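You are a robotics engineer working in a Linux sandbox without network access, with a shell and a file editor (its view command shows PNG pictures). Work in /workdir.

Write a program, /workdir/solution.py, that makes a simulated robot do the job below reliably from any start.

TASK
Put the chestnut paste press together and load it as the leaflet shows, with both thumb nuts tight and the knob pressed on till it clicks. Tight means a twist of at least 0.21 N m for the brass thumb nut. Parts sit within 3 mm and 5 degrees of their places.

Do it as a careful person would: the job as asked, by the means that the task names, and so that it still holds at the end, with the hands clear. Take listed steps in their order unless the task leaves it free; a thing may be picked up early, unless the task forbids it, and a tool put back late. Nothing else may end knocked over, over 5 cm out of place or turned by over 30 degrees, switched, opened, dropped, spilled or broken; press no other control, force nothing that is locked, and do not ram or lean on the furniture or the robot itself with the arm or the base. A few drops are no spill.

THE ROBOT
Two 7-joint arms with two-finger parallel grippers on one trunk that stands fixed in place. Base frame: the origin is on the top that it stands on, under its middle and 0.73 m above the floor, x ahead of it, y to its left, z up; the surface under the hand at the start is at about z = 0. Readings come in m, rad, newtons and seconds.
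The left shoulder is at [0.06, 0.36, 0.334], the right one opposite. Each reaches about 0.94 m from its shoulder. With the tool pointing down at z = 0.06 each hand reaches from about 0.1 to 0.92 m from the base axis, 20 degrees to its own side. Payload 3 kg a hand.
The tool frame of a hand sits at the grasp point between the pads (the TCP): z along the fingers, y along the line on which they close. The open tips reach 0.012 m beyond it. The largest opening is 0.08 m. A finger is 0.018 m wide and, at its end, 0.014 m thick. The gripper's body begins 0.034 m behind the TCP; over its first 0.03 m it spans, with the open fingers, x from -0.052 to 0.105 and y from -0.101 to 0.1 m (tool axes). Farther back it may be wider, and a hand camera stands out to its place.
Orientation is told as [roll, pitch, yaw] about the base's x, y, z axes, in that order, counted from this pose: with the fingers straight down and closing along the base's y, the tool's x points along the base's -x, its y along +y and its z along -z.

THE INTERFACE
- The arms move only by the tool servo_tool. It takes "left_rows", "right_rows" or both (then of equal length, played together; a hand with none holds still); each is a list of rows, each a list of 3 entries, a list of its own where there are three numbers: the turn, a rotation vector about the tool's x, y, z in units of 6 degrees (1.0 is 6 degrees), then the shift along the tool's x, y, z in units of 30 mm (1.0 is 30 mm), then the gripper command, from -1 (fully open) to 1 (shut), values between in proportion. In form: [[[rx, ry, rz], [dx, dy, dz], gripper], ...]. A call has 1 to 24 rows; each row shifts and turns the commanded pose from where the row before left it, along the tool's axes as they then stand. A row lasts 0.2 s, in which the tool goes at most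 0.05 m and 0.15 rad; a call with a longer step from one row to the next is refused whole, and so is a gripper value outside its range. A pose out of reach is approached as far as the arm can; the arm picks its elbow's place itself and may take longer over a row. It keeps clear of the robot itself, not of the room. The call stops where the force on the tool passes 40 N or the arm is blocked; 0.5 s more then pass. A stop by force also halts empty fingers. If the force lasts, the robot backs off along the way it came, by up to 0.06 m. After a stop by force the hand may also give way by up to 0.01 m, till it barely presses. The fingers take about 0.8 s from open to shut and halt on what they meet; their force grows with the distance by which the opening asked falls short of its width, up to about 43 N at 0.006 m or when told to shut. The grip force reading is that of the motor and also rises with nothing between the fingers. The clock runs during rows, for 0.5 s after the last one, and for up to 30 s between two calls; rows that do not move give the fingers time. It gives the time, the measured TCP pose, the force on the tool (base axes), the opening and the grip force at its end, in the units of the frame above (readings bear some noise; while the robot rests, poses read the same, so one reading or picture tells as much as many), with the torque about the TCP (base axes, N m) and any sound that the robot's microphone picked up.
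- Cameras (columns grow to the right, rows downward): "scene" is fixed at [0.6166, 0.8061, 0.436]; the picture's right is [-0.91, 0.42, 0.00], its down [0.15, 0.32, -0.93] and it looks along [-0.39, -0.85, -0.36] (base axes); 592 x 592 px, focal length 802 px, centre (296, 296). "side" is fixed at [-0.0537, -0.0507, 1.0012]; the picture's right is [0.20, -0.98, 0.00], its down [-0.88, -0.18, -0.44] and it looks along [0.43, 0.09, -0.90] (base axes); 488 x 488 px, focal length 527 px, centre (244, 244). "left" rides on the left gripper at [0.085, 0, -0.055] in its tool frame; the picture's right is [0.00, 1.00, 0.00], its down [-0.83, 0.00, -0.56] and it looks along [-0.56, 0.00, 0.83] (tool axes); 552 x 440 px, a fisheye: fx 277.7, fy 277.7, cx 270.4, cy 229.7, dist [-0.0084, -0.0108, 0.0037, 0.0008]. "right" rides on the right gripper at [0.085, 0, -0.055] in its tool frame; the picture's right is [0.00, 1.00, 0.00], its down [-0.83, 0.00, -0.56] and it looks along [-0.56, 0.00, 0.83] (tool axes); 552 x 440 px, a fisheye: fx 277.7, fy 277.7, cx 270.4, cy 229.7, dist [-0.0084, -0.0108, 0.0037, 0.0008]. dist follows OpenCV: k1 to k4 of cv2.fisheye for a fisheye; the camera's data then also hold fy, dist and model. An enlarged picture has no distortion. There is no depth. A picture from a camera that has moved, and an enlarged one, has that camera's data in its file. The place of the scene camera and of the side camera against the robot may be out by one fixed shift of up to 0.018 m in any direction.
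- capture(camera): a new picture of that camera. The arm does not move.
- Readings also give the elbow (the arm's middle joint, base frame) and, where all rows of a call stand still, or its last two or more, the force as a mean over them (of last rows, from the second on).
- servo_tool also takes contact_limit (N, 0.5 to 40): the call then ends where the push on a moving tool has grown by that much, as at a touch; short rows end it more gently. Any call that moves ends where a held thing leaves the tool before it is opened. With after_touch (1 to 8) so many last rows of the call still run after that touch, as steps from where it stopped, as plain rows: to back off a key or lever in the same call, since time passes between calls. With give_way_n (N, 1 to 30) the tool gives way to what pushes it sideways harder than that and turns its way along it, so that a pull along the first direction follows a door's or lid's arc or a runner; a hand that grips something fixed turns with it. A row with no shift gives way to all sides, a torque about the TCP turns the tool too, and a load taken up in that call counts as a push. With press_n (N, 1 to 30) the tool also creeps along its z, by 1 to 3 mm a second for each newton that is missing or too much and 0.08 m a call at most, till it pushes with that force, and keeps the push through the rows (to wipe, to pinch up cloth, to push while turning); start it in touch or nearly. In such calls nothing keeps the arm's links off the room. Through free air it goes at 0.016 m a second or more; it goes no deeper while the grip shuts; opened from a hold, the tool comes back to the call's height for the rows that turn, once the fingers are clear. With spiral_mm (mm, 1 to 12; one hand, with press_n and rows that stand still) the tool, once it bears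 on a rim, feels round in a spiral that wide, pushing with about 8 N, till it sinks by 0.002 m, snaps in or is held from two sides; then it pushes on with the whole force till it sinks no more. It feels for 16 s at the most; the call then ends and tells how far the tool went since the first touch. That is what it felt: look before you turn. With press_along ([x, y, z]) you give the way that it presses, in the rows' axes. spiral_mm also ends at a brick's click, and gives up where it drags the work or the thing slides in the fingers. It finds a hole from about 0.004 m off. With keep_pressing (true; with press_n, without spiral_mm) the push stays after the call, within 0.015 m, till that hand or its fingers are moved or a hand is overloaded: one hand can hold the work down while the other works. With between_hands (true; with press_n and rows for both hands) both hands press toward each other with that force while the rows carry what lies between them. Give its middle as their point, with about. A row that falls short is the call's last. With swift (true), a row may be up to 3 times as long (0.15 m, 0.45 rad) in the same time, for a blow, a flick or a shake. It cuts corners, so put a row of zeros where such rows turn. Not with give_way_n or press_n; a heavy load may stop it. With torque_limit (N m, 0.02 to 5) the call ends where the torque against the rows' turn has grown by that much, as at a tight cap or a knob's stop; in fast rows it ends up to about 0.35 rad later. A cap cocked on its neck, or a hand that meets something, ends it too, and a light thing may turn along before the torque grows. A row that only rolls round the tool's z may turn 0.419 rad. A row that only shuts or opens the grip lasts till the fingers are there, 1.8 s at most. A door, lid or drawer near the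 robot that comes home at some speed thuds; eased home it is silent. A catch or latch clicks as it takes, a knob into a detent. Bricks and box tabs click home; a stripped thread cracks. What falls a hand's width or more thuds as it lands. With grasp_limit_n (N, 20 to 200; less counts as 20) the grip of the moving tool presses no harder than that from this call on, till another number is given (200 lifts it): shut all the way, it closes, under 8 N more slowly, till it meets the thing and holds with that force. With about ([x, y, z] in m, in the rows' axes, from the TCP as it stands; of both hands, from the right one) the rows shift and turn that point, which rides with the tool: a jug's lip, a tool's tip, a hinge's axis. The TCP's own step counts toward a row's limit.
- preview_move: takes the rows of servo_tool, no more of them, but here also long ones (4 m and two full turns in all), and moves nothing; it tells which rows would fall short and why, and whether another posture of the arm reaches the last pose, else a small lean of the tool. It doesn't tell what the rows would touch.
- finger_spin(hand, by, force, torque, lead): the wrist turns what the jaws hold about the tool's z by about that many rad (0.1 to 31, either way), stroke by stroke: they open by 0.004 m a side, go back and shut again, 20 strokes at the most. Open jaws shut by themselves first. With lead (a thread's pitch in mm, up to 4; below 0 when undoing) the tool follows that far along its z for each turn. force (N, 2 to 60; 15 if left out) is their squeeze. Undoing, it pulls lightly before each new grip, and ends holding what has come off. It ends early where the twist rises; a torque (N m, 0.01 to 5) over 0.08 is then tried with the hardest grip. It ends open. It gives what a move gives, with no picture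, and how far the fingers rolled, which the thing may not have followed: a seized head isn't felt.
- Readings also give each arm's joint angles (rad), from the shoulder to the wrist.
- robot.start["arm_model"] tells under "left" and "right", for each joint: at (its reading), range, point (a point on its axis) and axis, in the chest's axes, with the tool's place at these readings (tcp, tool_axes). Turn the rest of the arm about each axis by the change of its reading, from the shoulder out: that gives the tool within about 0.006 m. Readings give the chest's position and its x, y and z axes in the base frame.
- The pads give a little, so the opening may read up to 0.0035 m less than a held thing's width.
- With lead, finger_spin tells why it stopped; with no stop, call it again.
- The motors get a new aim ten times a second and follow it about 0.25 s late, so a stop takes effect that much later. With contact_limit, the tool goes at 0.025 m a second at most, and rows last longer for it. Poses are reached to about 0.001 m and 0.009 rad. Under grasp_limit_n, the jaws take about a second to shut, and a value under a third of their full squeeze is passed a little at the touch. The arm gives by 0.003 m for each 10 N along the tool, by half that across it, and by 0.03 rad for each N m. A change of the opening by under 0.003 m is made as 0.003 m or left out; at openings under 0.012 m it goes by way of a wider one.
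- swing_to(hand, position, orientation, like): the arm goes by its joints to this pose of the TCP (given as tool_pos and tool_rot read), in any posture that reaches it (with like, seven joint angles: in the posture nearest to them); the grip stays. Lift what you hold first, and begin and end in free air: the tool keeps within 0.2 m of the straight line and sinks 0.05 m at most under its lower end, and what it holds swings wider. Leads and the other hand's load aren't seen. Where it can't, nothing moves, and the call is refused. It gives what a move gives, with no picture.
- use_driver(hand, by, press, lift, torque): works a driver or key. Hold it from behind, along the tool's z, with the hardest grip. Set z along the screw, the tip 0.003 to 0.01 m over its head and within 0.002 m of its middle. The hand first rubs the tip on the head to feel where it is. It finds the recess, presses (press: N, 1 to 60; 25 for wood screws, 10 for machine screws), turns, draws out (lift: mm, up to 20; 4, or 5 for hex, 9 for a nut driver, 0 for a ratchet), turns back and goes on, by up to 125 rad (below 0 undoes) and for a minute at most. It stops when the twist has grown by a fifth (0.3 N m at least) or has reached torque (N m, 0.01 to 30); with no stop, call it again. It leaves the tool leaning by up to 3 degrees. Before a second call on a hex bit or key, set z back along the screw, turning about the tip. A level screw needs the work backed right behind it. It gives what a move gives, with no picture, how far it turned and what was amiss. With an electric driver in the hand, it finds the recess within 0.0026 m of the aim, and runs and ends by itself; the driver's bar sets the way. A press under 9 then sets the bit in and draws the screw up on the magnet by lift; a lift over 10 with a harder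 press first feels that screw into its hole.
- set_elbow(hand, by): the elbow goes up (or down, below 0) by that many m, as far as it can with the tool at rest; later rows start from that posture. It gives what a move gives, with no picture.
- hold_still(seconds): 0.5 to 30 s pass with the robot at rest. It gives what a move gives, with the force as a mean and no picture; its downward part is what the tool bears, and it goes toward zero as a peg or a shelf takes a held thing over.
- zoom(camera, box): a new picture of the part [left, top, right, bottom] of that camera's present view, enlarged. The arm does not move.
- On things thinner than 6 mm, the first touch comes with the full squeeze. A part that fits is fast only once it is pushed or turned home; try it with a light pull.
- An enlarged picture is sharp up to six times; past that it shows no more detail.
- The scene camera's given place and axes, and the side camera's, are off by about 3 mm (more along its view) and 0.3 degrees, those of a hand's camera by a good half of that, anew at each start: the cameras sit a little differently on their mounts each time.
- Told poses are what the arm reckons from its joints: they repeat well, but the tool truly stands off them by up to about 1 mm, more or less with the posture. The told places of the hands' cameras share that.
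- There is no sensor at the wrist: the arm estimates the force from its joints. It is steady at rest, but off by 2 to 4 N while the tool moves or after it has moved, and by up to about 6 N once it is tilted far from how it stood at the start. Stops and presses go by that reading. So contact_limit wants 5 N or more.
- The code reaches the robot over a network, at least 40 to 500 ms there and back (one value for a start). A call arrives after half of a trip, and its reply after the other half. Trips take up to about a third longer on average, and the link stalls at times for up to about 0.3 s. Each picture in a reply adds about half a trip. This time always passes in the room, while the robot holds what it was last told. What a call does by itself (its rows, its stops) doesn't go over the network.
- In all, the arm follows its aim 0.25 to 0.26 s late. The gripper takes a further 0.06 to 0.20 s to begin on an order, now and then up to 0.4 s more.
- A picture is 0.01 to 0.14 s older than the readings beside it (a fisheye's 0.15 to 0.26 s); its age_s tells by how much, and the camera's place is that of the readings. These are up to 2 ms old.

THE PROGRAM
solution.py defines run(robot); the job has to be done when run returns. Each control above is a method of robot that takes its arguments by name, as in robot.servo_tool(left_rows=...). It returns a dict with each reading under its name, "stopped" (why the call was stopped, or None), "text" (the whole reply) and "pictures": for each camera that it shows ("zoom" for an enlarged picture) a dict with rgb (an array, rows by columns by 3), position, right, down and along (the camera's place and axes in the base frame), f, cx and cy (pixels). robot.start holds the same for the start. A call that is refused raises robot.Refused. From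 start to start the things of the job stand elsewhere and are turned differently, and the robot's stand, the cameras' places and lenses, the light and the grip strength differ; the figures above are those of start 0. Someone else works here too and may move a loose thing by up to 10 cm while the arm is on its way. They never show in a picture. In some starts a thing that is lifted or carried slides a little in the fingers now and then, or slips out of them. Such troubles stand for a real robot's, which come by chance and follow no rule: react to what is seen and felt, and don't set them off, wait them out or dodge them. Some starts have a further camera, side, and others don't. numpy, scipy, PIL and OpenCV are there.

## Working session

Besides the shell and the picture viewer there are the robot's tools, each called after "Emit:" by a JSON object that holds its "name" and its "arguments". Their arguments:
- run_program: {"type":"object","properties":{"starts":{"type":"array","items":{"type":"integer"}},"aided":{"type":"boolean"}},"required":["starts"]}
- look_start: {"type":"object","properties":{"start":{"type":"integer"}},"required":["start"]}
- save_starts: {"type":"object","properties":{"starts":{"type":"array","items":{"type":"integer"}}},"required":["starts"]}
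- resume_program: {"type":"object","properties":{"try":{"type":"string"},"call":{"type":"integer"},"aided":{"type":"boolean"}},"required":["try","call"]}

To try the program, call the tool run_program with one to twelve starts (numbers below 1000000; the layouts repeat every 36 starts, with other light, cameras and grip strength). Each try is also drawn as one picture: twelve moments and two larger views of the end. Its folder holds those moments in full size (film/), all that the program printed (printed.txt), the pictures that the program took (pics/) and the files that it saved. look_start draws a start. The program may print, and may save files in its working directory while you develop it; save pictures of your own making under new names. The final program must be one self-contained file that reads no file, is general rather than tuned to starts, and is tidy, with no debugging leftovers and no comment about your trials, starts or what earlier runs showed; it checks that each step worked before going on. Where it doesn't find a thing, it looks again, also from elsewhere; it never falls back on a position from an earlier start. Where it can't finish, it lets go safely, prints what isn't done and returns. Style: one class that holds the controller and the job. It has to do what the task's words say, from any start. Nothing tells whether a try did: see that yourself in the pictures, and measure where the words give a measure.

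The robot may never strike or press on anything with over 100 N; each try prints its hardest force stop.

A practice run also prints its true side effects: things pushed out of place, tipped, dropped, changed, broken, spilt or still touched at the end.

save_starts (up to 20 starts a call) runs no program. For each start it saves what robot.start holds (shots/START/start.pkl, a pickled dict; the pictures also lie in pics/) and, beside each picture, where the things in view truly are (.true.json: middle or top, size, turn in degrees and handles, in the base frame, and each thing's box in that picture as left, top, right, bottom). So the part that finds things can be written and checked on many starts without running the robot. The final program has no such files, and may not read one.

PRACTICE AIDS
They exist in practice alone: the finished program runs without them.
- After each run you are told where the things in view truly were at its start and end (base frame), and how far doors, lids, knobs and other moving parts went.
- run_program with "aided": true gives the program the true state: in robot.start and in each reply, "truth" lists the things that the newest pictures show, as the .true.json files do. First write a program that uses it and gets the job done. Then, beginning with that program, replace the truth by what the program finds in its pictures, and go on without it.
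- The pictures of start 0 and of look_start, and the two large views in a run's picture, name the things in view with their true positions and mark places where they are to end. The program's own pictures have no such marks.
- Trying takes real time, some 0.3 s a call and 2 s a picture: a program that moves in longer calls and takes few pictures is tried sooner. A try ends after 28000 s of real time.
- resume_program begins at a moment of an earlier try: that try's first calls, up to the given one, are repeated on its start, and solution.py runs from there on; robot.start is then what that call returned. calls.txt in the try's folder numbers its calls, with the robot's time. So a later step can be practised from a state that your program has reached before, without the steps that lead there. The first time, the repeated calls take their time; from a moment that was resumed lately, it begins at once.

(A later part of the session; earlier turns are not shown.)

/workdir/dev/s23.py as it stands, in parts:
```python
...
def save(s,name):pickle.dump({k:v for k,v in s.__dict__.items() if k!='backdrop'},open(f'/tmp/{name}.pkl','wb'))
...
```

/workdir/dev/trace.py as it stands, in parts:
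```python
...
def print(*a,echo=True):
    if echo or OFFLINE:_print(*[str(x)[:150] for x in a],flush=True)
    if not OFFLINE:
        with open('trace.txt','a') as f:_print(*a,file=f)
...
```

View /workdir/pics/a.png

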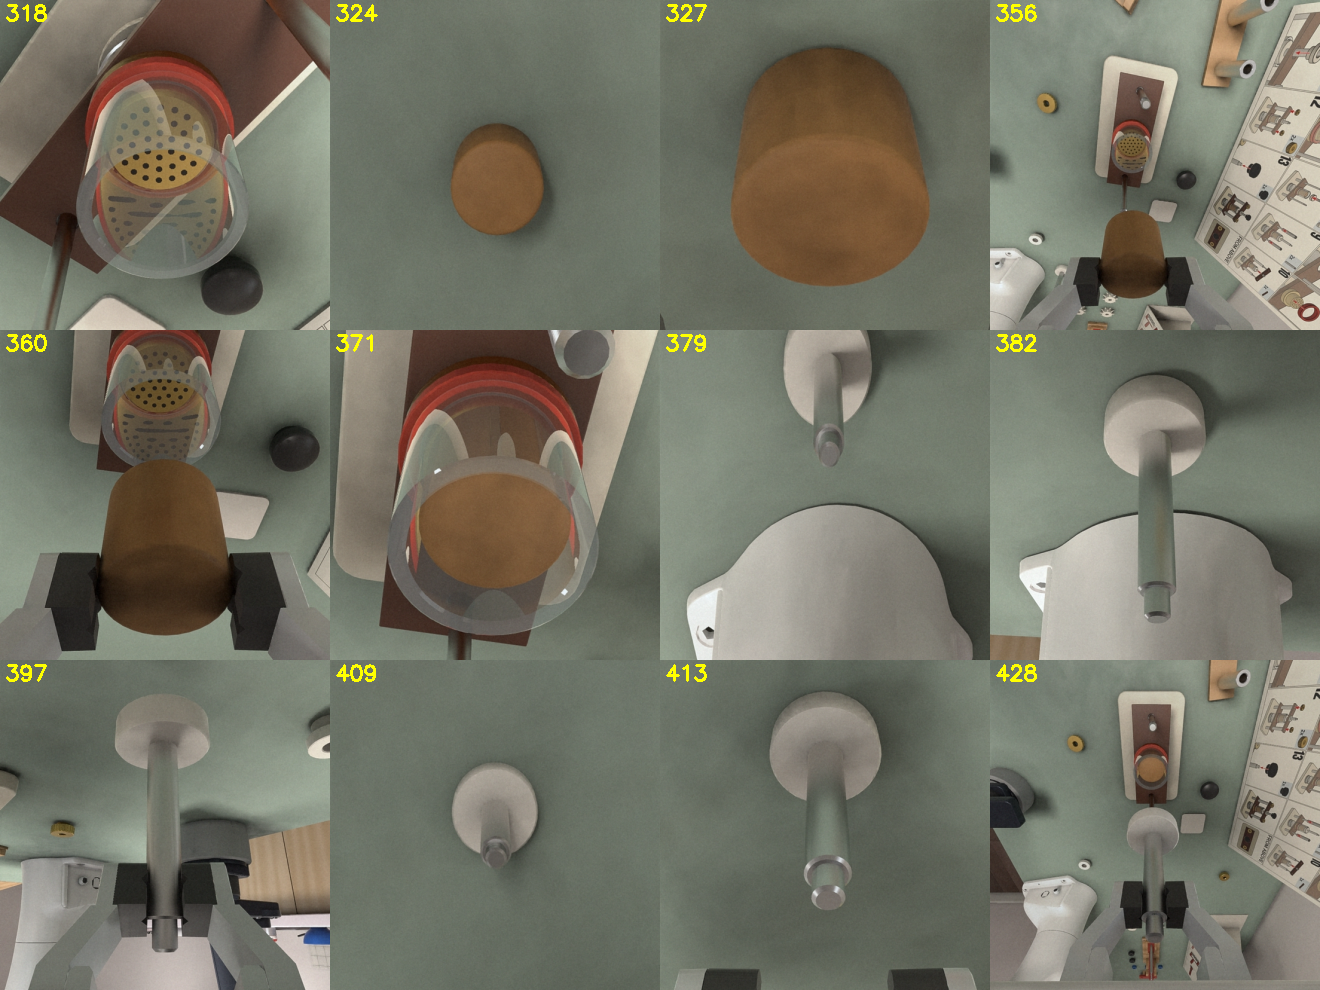

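```bash
cd /workdir; cmp solution.py dev/final_v4.py && echo same; wc -l solution.py; awk 'length>120' solution.py | wc -l; ls; ls runs 2>/dev/null | tail -5
```

```text
same
2250 solution.py
0
dev
pics
runs
shots
solution.py
src
start0
066_start31
067_start64
067_start65
067_start66
067_start67
```

```bash
cd /workdir; nproc; for r in runs/063_* runs/064_* runs/065_* runs/066_* runs/067_*; do echo $r $(find $r -type f -printf '%TH:%TM\n' | sort | sed -n '1p;$p' | tr '\n' ' ') calls $(wc -l < $r/calls.txt); done; tail -3 runs/067_start64/calls.txt | cut -c1-200; cat runs/067_start64/printed.txt | tail; cat dev/nutfinal.py | head -60
```

```text
2
runs/063_start28 00:00 22:18 calls 992
runs/063_start29 00:00 22:31 calls 1087
runs/063_start30 00:00 23:30 calls 2729
runs/063_start31 00:00 21:55 calls 950
runs/064_start29 00:00 23:37 calls 894
runs/065_start32 00:00 00:06 calls 846
runs/065_start33 00:00 00:25 calls 887
runs/065_start34 00:00 00:10 calls 1046
runs/065_start35 00:00 00:14 calls 839
runs/066_start25 00:00 00:37 calls 4
runs/066_start28 00:00 00:37 calls 4
runs/066_start31 00:00 00:37 calls 4
runs/067_start64 00:00 00:38 calls 933
runs/067_start65 00:00 00:40 calls 1049
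runs/067_start66 00:00 00:38 calls 1203
runs/067_start67 00:00 00:38 calls 955
931 1455.5 s swing_to
932 1457.7 s swing_to
933 1460.5 s swing_to
# nut twist in unaided runs: args run x0,y0,yaw0 x0,y0,yaw0 x1,y1,yaw1 x1,y1,yaw1 (true start and end of both nuts)
from frompics import *
run=sys.argv[1];N=[np.array(a.split(','),float) for a in sys.argv[2:]];T=[]
for f in sorted(glob.glob(rundir(run)+'/pics/*zoom.json'),key=lambda f:int(f.split('/')[-1].split('_')[0])):
    p=json.load(open(f));T.append((int(f.split('/')[-1].split('_')[0]),told_eye(p)@inverse(TOLD['left'])))
yaw=lambda t:yaw_of(t@frame(rotation=FINGERS_DOWN))/DEG
out=[]
for s in N[:2]:
    pos,y,i=s[:2],s[2],0
    while True:
        i=next((k for k in range(i,len(T)-1) if norm(T[k][1][:2,3]-pos)<12 and T[k][1][2,3]<70),None)
        if i is None:out.append('?');break
        j=i+1 if T[i+1][1][2,3]<70 else i+2
        y+=yaw(T[j][1])-yaw(T[i][1]);pos=T[j][1][:2,3]
        if j==i+2:
            e=min(N[2:],key=lambda e:norm(e[:2]-pos));d=(y-e[2])%360
            out.append('%.0f deg past 6 turns = %.2f N m'%(d,.02*d) if norm(e[:2]-pos)<8 else '?');break
        i=j+1
print(run,out)
```

```bash
cd /workdir; stat -c '%n %y | %z' runs/065_start3[2-5]/calls.txt runs/066_start25/calls.txt runs/067_*/calls.txt solution.py dev/final_v4.py dev/pastes.py| cut -c1-140
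```

```text
runs/065_start32/calls.txt 1970-01-01 00:00:00.000000000 +0000 | 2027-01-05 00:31:20.924276915 +0000
runs/065_start33/calls.txt 1970-01-01 00:00:00.000000000 +0000 | 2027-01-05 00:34:01.900283704 +0000
runs/065_start34/calls.txt 1970-01-01 00:00:00.000000000 +0000 | 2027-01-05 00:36:31.572290017 +0000
runs/065_start35/calls.txt 1970-01-01 00:00:00.000000000 +0000 | 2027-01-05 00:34:50.416285751 +0000
runs/066_start25/calls.txt 1970-01-01 00:00:00.000000000 +0000 | 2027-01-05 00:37:51.476293388 +0000
runs/067_start64/calls.txt 1970-01-01 00:00:00.000000000 +0000 | 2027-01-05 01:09:05.444372428 +0000
runs/067_start65/calls.txt 1970-01-01 00:00:00.000000000 +0000 | 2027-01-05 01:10:59.880377255 +0000
runs/067_start66/calls.txt 1970-01-01 00:00:00.000000000 +0000 | 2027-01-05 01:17:31.256393763 +0000
runs/067_start67/calls.txt 1970-01-01 00:00:00.000000000 +0000 | 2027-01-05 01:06:27.240365756 +0000
solution.py 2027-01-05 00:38:17.057156124 +0000 | 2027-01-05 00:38:17.057156124 +0000
dev/final_v4.py 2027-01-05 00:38:17.095539441 +0000 | 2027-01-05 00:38:17.095539441 +0000
dev/pastes.py 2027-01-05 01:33:07.581023108 +0000 | 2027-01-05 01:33:07.581023108 +0000
```

Emit:
{"name": "run_program", "arguments": {"starts": [57,70]}}

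```text
start 57: the program ran to its end; ended at 1502 s after 851 calls; force stops 0; side effects: none; picture: runs/068_start57/film.png
truly, at the start (base frame, m): press base middle [0.376, 0.196, 0.089], turned -77.0 degrees; catch cup middle [0.203, 0.229, 0.01], turned -79.0 degrees; barrel shelf middle [0.282, 0.401, 0.019], turned 31.0 degrees; perforated die middle [0.401, -0.16, 0.015], turned -81.0 degrees; red seal ring middle [0.293, 0.045, 0.004], turned 86.0 degrees; clear barrel middle [0.554, -0.01, 0.025], turned -98.0 degrees; chestnut paste roll middle [0.513, -0.222, 0.018], turned 47.0 degrees; piston middle [0.323, -0.027, 0.043], turned 76.0 degrees; long sleeve middle [0.413, 0.428, 0.053], turned -95.0 degrees; long sleeve middle [0.408, 0.373, 0.053], turned -95.0 degrees; top bar middle [0.237, 0.474, 0.02], turned 31.0 degrees; guide bush middle [0.408, -0.274, 0.009], turned -154.0 degrees; brass thumb nut middle [0.214, 0.029, 0.007], turned -15.0 degrees; brass thumb nut middle [0.284, -0.154, 0.007], turned 169.0 degrees; round knob middle [0.245, -0.04, 0.013], turned 28.0 degrees; press leaflet middle [0.582, 0.258, 0.133], turned -85.0 degrees
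truly, at the end (base frame, m): press base middle [0.376, 0.196, 0.089], turned -77.0 degrees; catch cup middle [0.376, 0.197, 0.028], turned -65.0 degrees; barrel shelf middle [0.376, 0.196, 0.066], turned -77.0 degrees; perforated die middle [0.377, 0.196, 0.077], turned 3.0 degrees; red seal ring middle [0.377, 0.196, 0.081], turned 110.0 degrees; clear barrel middle [0.376, 0.196, 0.11], turned -64.0 degrees; chestnut paste roll middle [0.377, 0.197, 0.109], turned 140.0 degrees; piston middle [0.376, 0.196, 0.169], turned 167.0 degrees; long sleeve middle [0.39, 0.136, 0.111], turned 168.0 degrees; long sleeve middle [0.362, 0.257, 0.111], turned -152.0 degrees; top bar middle [0.376, 0.196, 0.157], turned -77.0 degrees; guide bush middle [0.376, 0.197, 0.161], turned -91.0 degrees; brass thumb nut middle [0.361, 0.257, 0.169], turned -69.0 degrees; brass thumb nut middle [0.39, 0.136, 0.169], turned -125.0 degrees; round knob middle [0.376, 0.196, 0.215], turned -38.0 degrees
truly, parts that move: window sash turns from 0 (shut) to 80 (open) degrees: 0 at the start, 0 to 0 on the way, 0 at the end

start 70: the program ran to its end; ended at 1681 s after 1183 calls; force stops 0; side effects: none; picture: runs/068_start70/film.png
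truly, at the start (base frame, m): press base middle [0.272, 0.231, 0.089], turned -2.0 degrees; catch cup middle [0.183, 0.012, 0.01], turned 127.0 degrees; barrel shelf middle [0.262, 0.463, 0.019], turned -29.0 degrees; perforated die middle [0.067, 0.176, 0.015], turned -106.0 degrees; red seal ring middle [0.321, 0.338, 0.004], turned -9.0 degrees; clear barrel middle [0.332, -0.011, 0.025], turned -173.0 degrees; chestnut paste roll middle [0.475, -0.121, 0.018], turned 9.0 degrees; piston middle [0.417, 0.335, 0.043], turned -50.0 degrees; long sleeve middle [0.428, 0.462, 0.053], turned -81.0 degrees; long sleeve middle [0.437, 0.407, 0.053], turned -81.0 degrees; top bar middle [0.304, 0.538, 0.02], turned -29.0 degrees; guide bush middle [0.174, 0.137, 0.009], turned -89.0 degrees; brass thumb nut middle [0.253, -0.094, 0.007], turned -122.0 degrees; brass thumb nut middle [0.073, -0.08, 0.007], turned 33.0 degrees; round knob middle [0.412, -0.046, 0.013], turned 1.0 degrees; press leaflet middle [0.585, 0.285, 0.133], turned -87.0 degrees
truly, at the end (base frame, m): press base middle [0.272, 0.231, 0.089], turned -2.0 degrees; catch cup middle [0.273, 0.23, 0.028], turned 116.0 degrees; barrel shelf middle [0.271, 0.23, 0.066], turned 178.0 degrees; perforated die middle [0.272, 0.231, 0.077], turned -48.0 degrees; red seal ring middle [0.272, 0.23, 0.081], turned -17.0 degrees; clear barrel middle [0.272, 0.232, 0.11], turned -3.0 degrees; chestnut paste roll middle [0.271, 0.232, 0.109], turned 57.0 degrees; piston middle [0.272, 0.231, 0.169], turned 148.0 degrees; long sleeve middle [0.21, 0.233, 0.111], turned -10.0 degrees; long sleeve middle [0.334, 0.229, 0.111], turned -112.0 degrees; top bar middle [0.272, 0.231, 0.157], turned -2.0 degrees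; guide bush middle [0.272, 0.231, 0.161], turned -22.0 degrees; brass thumb nut middle [0.21, 0.233, 0.169], turned -111.0 degrees; brass thumb nut middle [0.334, 0.229, 0.169], turned 15.0 degrees; round knob middle [0.272, 0.231, 0.215], turned 9.0 degrees
truly, parts that move: window sash turns from 0 (shut) to 80 (open) degrees: 0 at the start, 0 to 0 on the way, 0 at the end
ring: the ring is not where it was
```

```bash
cd /workdir; cmp solution.py dev/final_v4.py && echo same; stat -c '%n %z' runs/068_*/calls.txt; for s in 57 70; do echo "-- $s"; cat runs/068_start$s/printed.txt; grep -ci click runs/068_start$s/calls.txt; done; cd dev; python3 nutfinal.py 068_start57 214,29,-15 284,-154,169 361,257,-69 390,136,-125; python3 nutfinal.py 068_start70 253,-94,-122 73,-80,33 210,233,-111 334,229,15
```

```text
same
runs/068_start57/calls.txt 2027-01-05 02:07:30.700520274 +0000
runs/068_start70/calls.txt 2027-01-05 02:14:22.864537659 +0000
-- 57
0
-- 70
ring: the ring is not where it was
0
068_start57 ['17 deg past 6 turns = 0.34 N m', '17 deg past 6 turns = 0.34 N m']
068_start70 ['17 deg past 6 turns = 0.34 N m', '16 deg past 6 turns = 0.32 N m']
```

View /workdir/runs/068_start57/film.png

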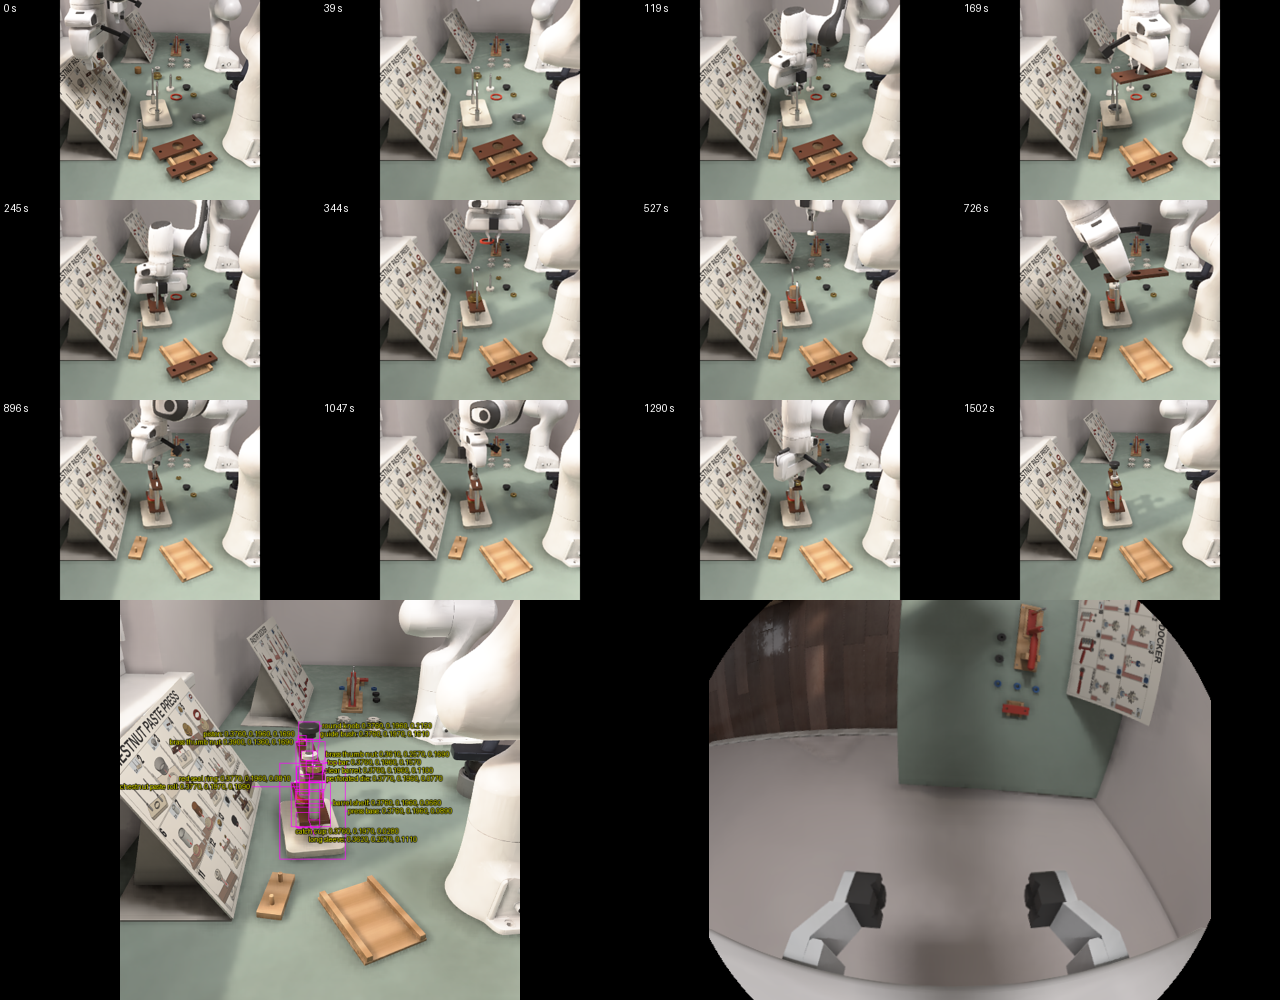

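View /workdir/runs/068_start70/film.png

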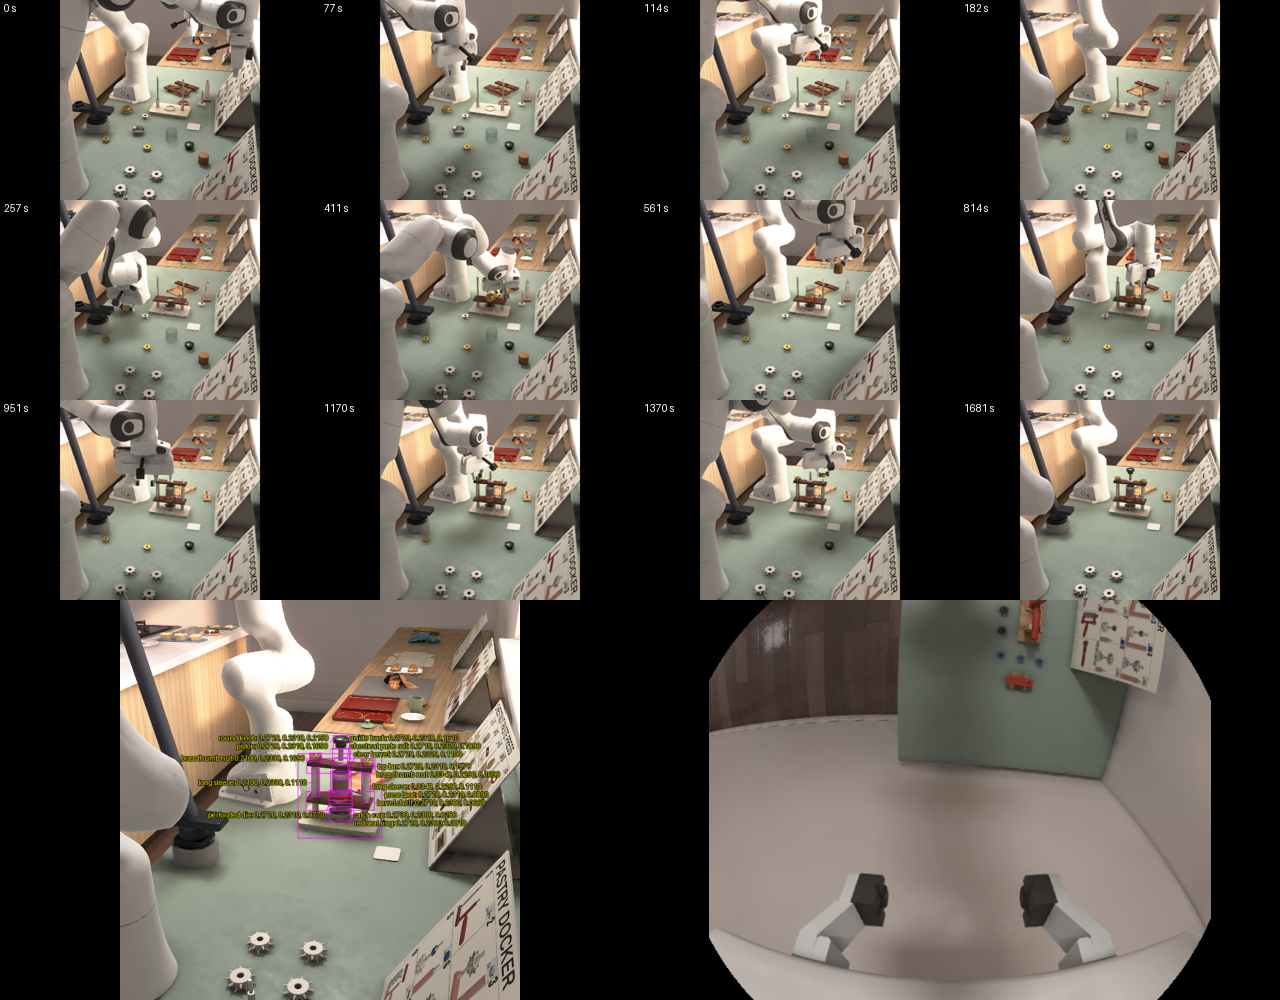

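```bash
cd /workdir; ls runs/068_start70/film; python3 - <<'E'
import glob
from PIL import Image
fs=sorted(glob.glob('runs/068_start70/film/*'))[1:5]
print(fs)
ims=[Image.open(f).convert('RGB') for f in fs]
w,h=ims[0].size
m=Image.new('RGB',(2*w,2*h))
for i,im in enumerate(ims):m.paste(im,((i%2)*w,(i//2)*h))
m.save('pics/s70_shelf.png')
E
awk '$2>135 && $2<245' runs/068_start70/calls.txt | cut -c1-70 | tr '\n' ';' | cut -c1-3500; echo; grep -n "def .*\(relay\|turn_round\|set_down\|lay\|regrip\|park\|aside\)" solution.py; grep -n "print(" solution.py; grep -n "truth\|open(" solution.py | head
```

```text
00_0s.png
01_77s.png
02_114s.png
03_182s.png
04_257s.png
05_411s.png
06_561s.png
07_814s.png
08_951s.png
09_1170s.png
10_1370s.png
11_1681s.png
['runs/068_start70/film/01_77s.png', 'runs/068_start70/film/02_114s.png', 'runs/068_start70/film/03_182s.png', 'runs/068_start70/film/04_257s.png']
83 136.4 s servo_tool;84 136.7 s zoom;85 138.3 s servo_tool;86 139.7 s servo_tool;87 141.6 s servo_tool;88 142.6 s servo_tool;89 145.6 s servo_tool;90 146.7 s swing_to;91 147.6 s swing_to;92 148.6 s swing_to;93 149.6 s swing_to;94 150.7 s swing_to;95 151.7 s swing_to;96 152.6 s swing_to;97 153.6 s swing_to;98 154.6 s swing_to;99 155.6 s swing_to;100 156.5 s swing_to;101 157.5 s swing_to;102 158.6 s swing_to;103 159.9 s swing_to;104 161.1 s swing_to;105 162.0 s swing_to;106 162.8 s servo_tool;107 162.9 s preview_move;108 164.8 s servo_tool;109 166.4 s servo_tool;110 166.4 s zoom;111 168.3 s servo_tool;112 170.4 s servo_tool;113 171.4 s servo_tool;114 172.5 s servo_tool;115 175.5 s servo_tool;116 179.0 s swing_to;117 181.8 s swing_to;118 184.7 s swing_to;119 186.4 s servo_tool;120 189.0 s swing_to;121 191.4 s swing_to;122 192.1 s servo_tool;123 192.2 s preview_move;124 192.2 s zoom;125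 194.6 s servo_tool;126 196.3 s servo_tool;127 196.4 s zoom;128 197.8 s servo_tool;129 199.2 s servo_tool;130 200.8 s servo_tool;131 201.9 s servo_tool;132 204.9 s servo_tool;133 205.9 s swing_to;134 206.8 s swing_to;135 207.8 s swing_to;136 208.7 s swing_to;137 209.6 s swing_to;138 210.5 s swing_to;139 211.4 s swing_to;140 212.3 s swing_to;141 213.1 s servo_tool;142 213.2 s preview_move;143 213.2 s zoom;144 214.7 s servo_tool;145 216.3 s servo_tool;146 216.3 s zoom;147 219.6 s servo_tool;148 220.5 s servo_tool;149 221.5 s servo_tool;150 222.2 s servo_tool;151 224.0 s servo_tool;152 228.9 s servo_tool;153 230.8 s servo_tool;154 231.8 s servo_tool;155 233.2 s servo_tool;156 234.7 s servo_tool;157 234.8 s zoom;158 237.2 s servo_tool;159 240.7 s swing_to;160 243.0 s swing_to;161 244.1 s servo_tool;

981:def play_of(kind):
1395:    def play(self, rows, **options):
1964:    def set_down(self, put):
1035:def footprint(body, margin):
1043:    own = footprint(part, 6)
1046:        room.holders |= room.lesser & np.isin(labels, labels[own]) & footprint(part, 60)
1552:            self.own_ground = grown(self.room.bare, 4) | np.any([footprint(part, 80) for part in self.loose], 0)
1573:        table = allowed & ~footprint(self.press[0], 5)
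1576:            perches = allowed & grown(self.room.holders | footprint(self.press[0], 0), SHAPES[kind].radius)
1612:                allowed &= ~footprint(other, 0.7 * (SHAPES[kind].slab or (0, SHAPES[kind].radius))[1])
1712:                taken |= footprint(other, 4)
1713:        return free_places(part.kind, taken, (self.room.heights > 50) | footprint(self.press[0], 0))
1794:        return [Record(poses=[self.press[0].pose], gone=gone, reserved=footprint(part, 130), cost=2 * len(gone))
1799:        base, around, options = self.press[0].pose, ~footprint(self.press[0], 14), []
1800:        spots = [footprint(other, 8) & around for other in self.loose]
1801:        fixed = ~self.room.bare & ~np.any([footprint(other, 20) for other in self.loose + self.press], 0)
2221:            print(f"{subject}: {trouble}")
2245:            print("Not done: " + ", ".join(step.kind for step in self.to_do))
```

View /workdir/pics/s70_shelf.png

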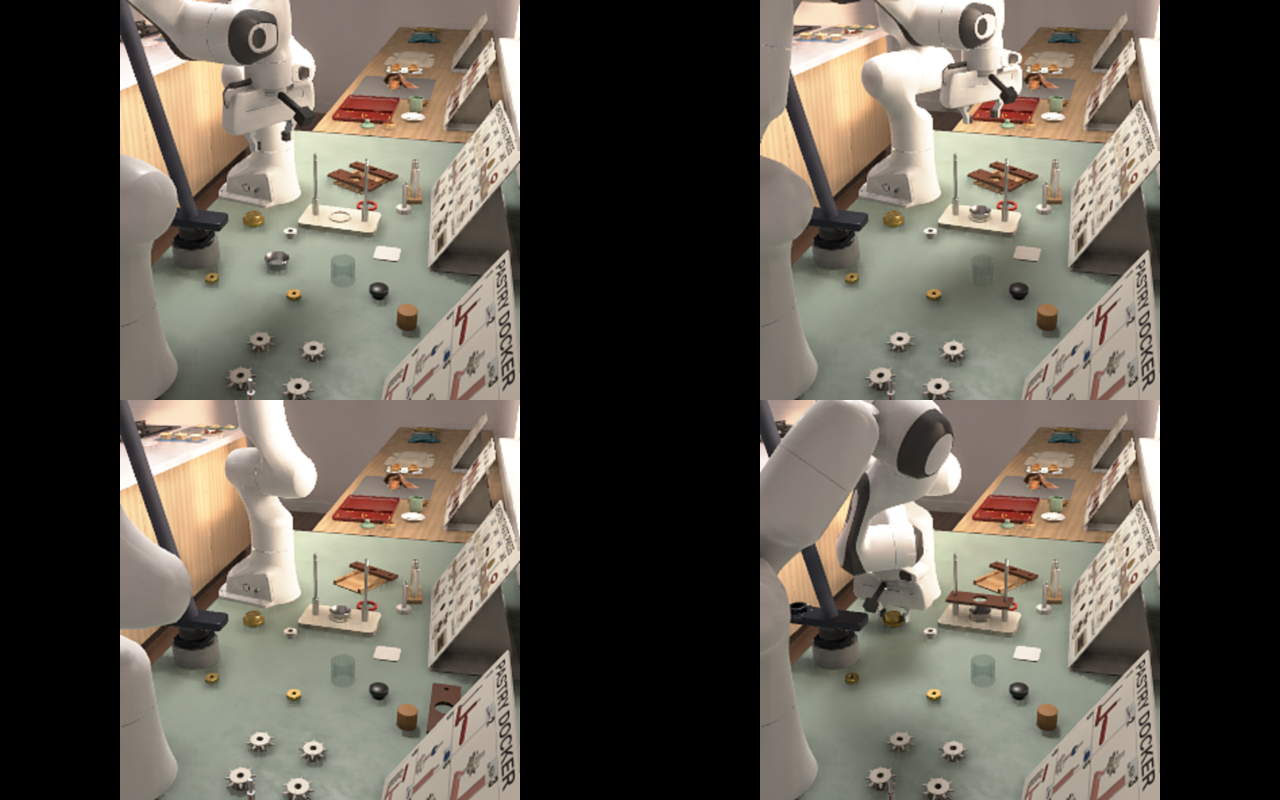

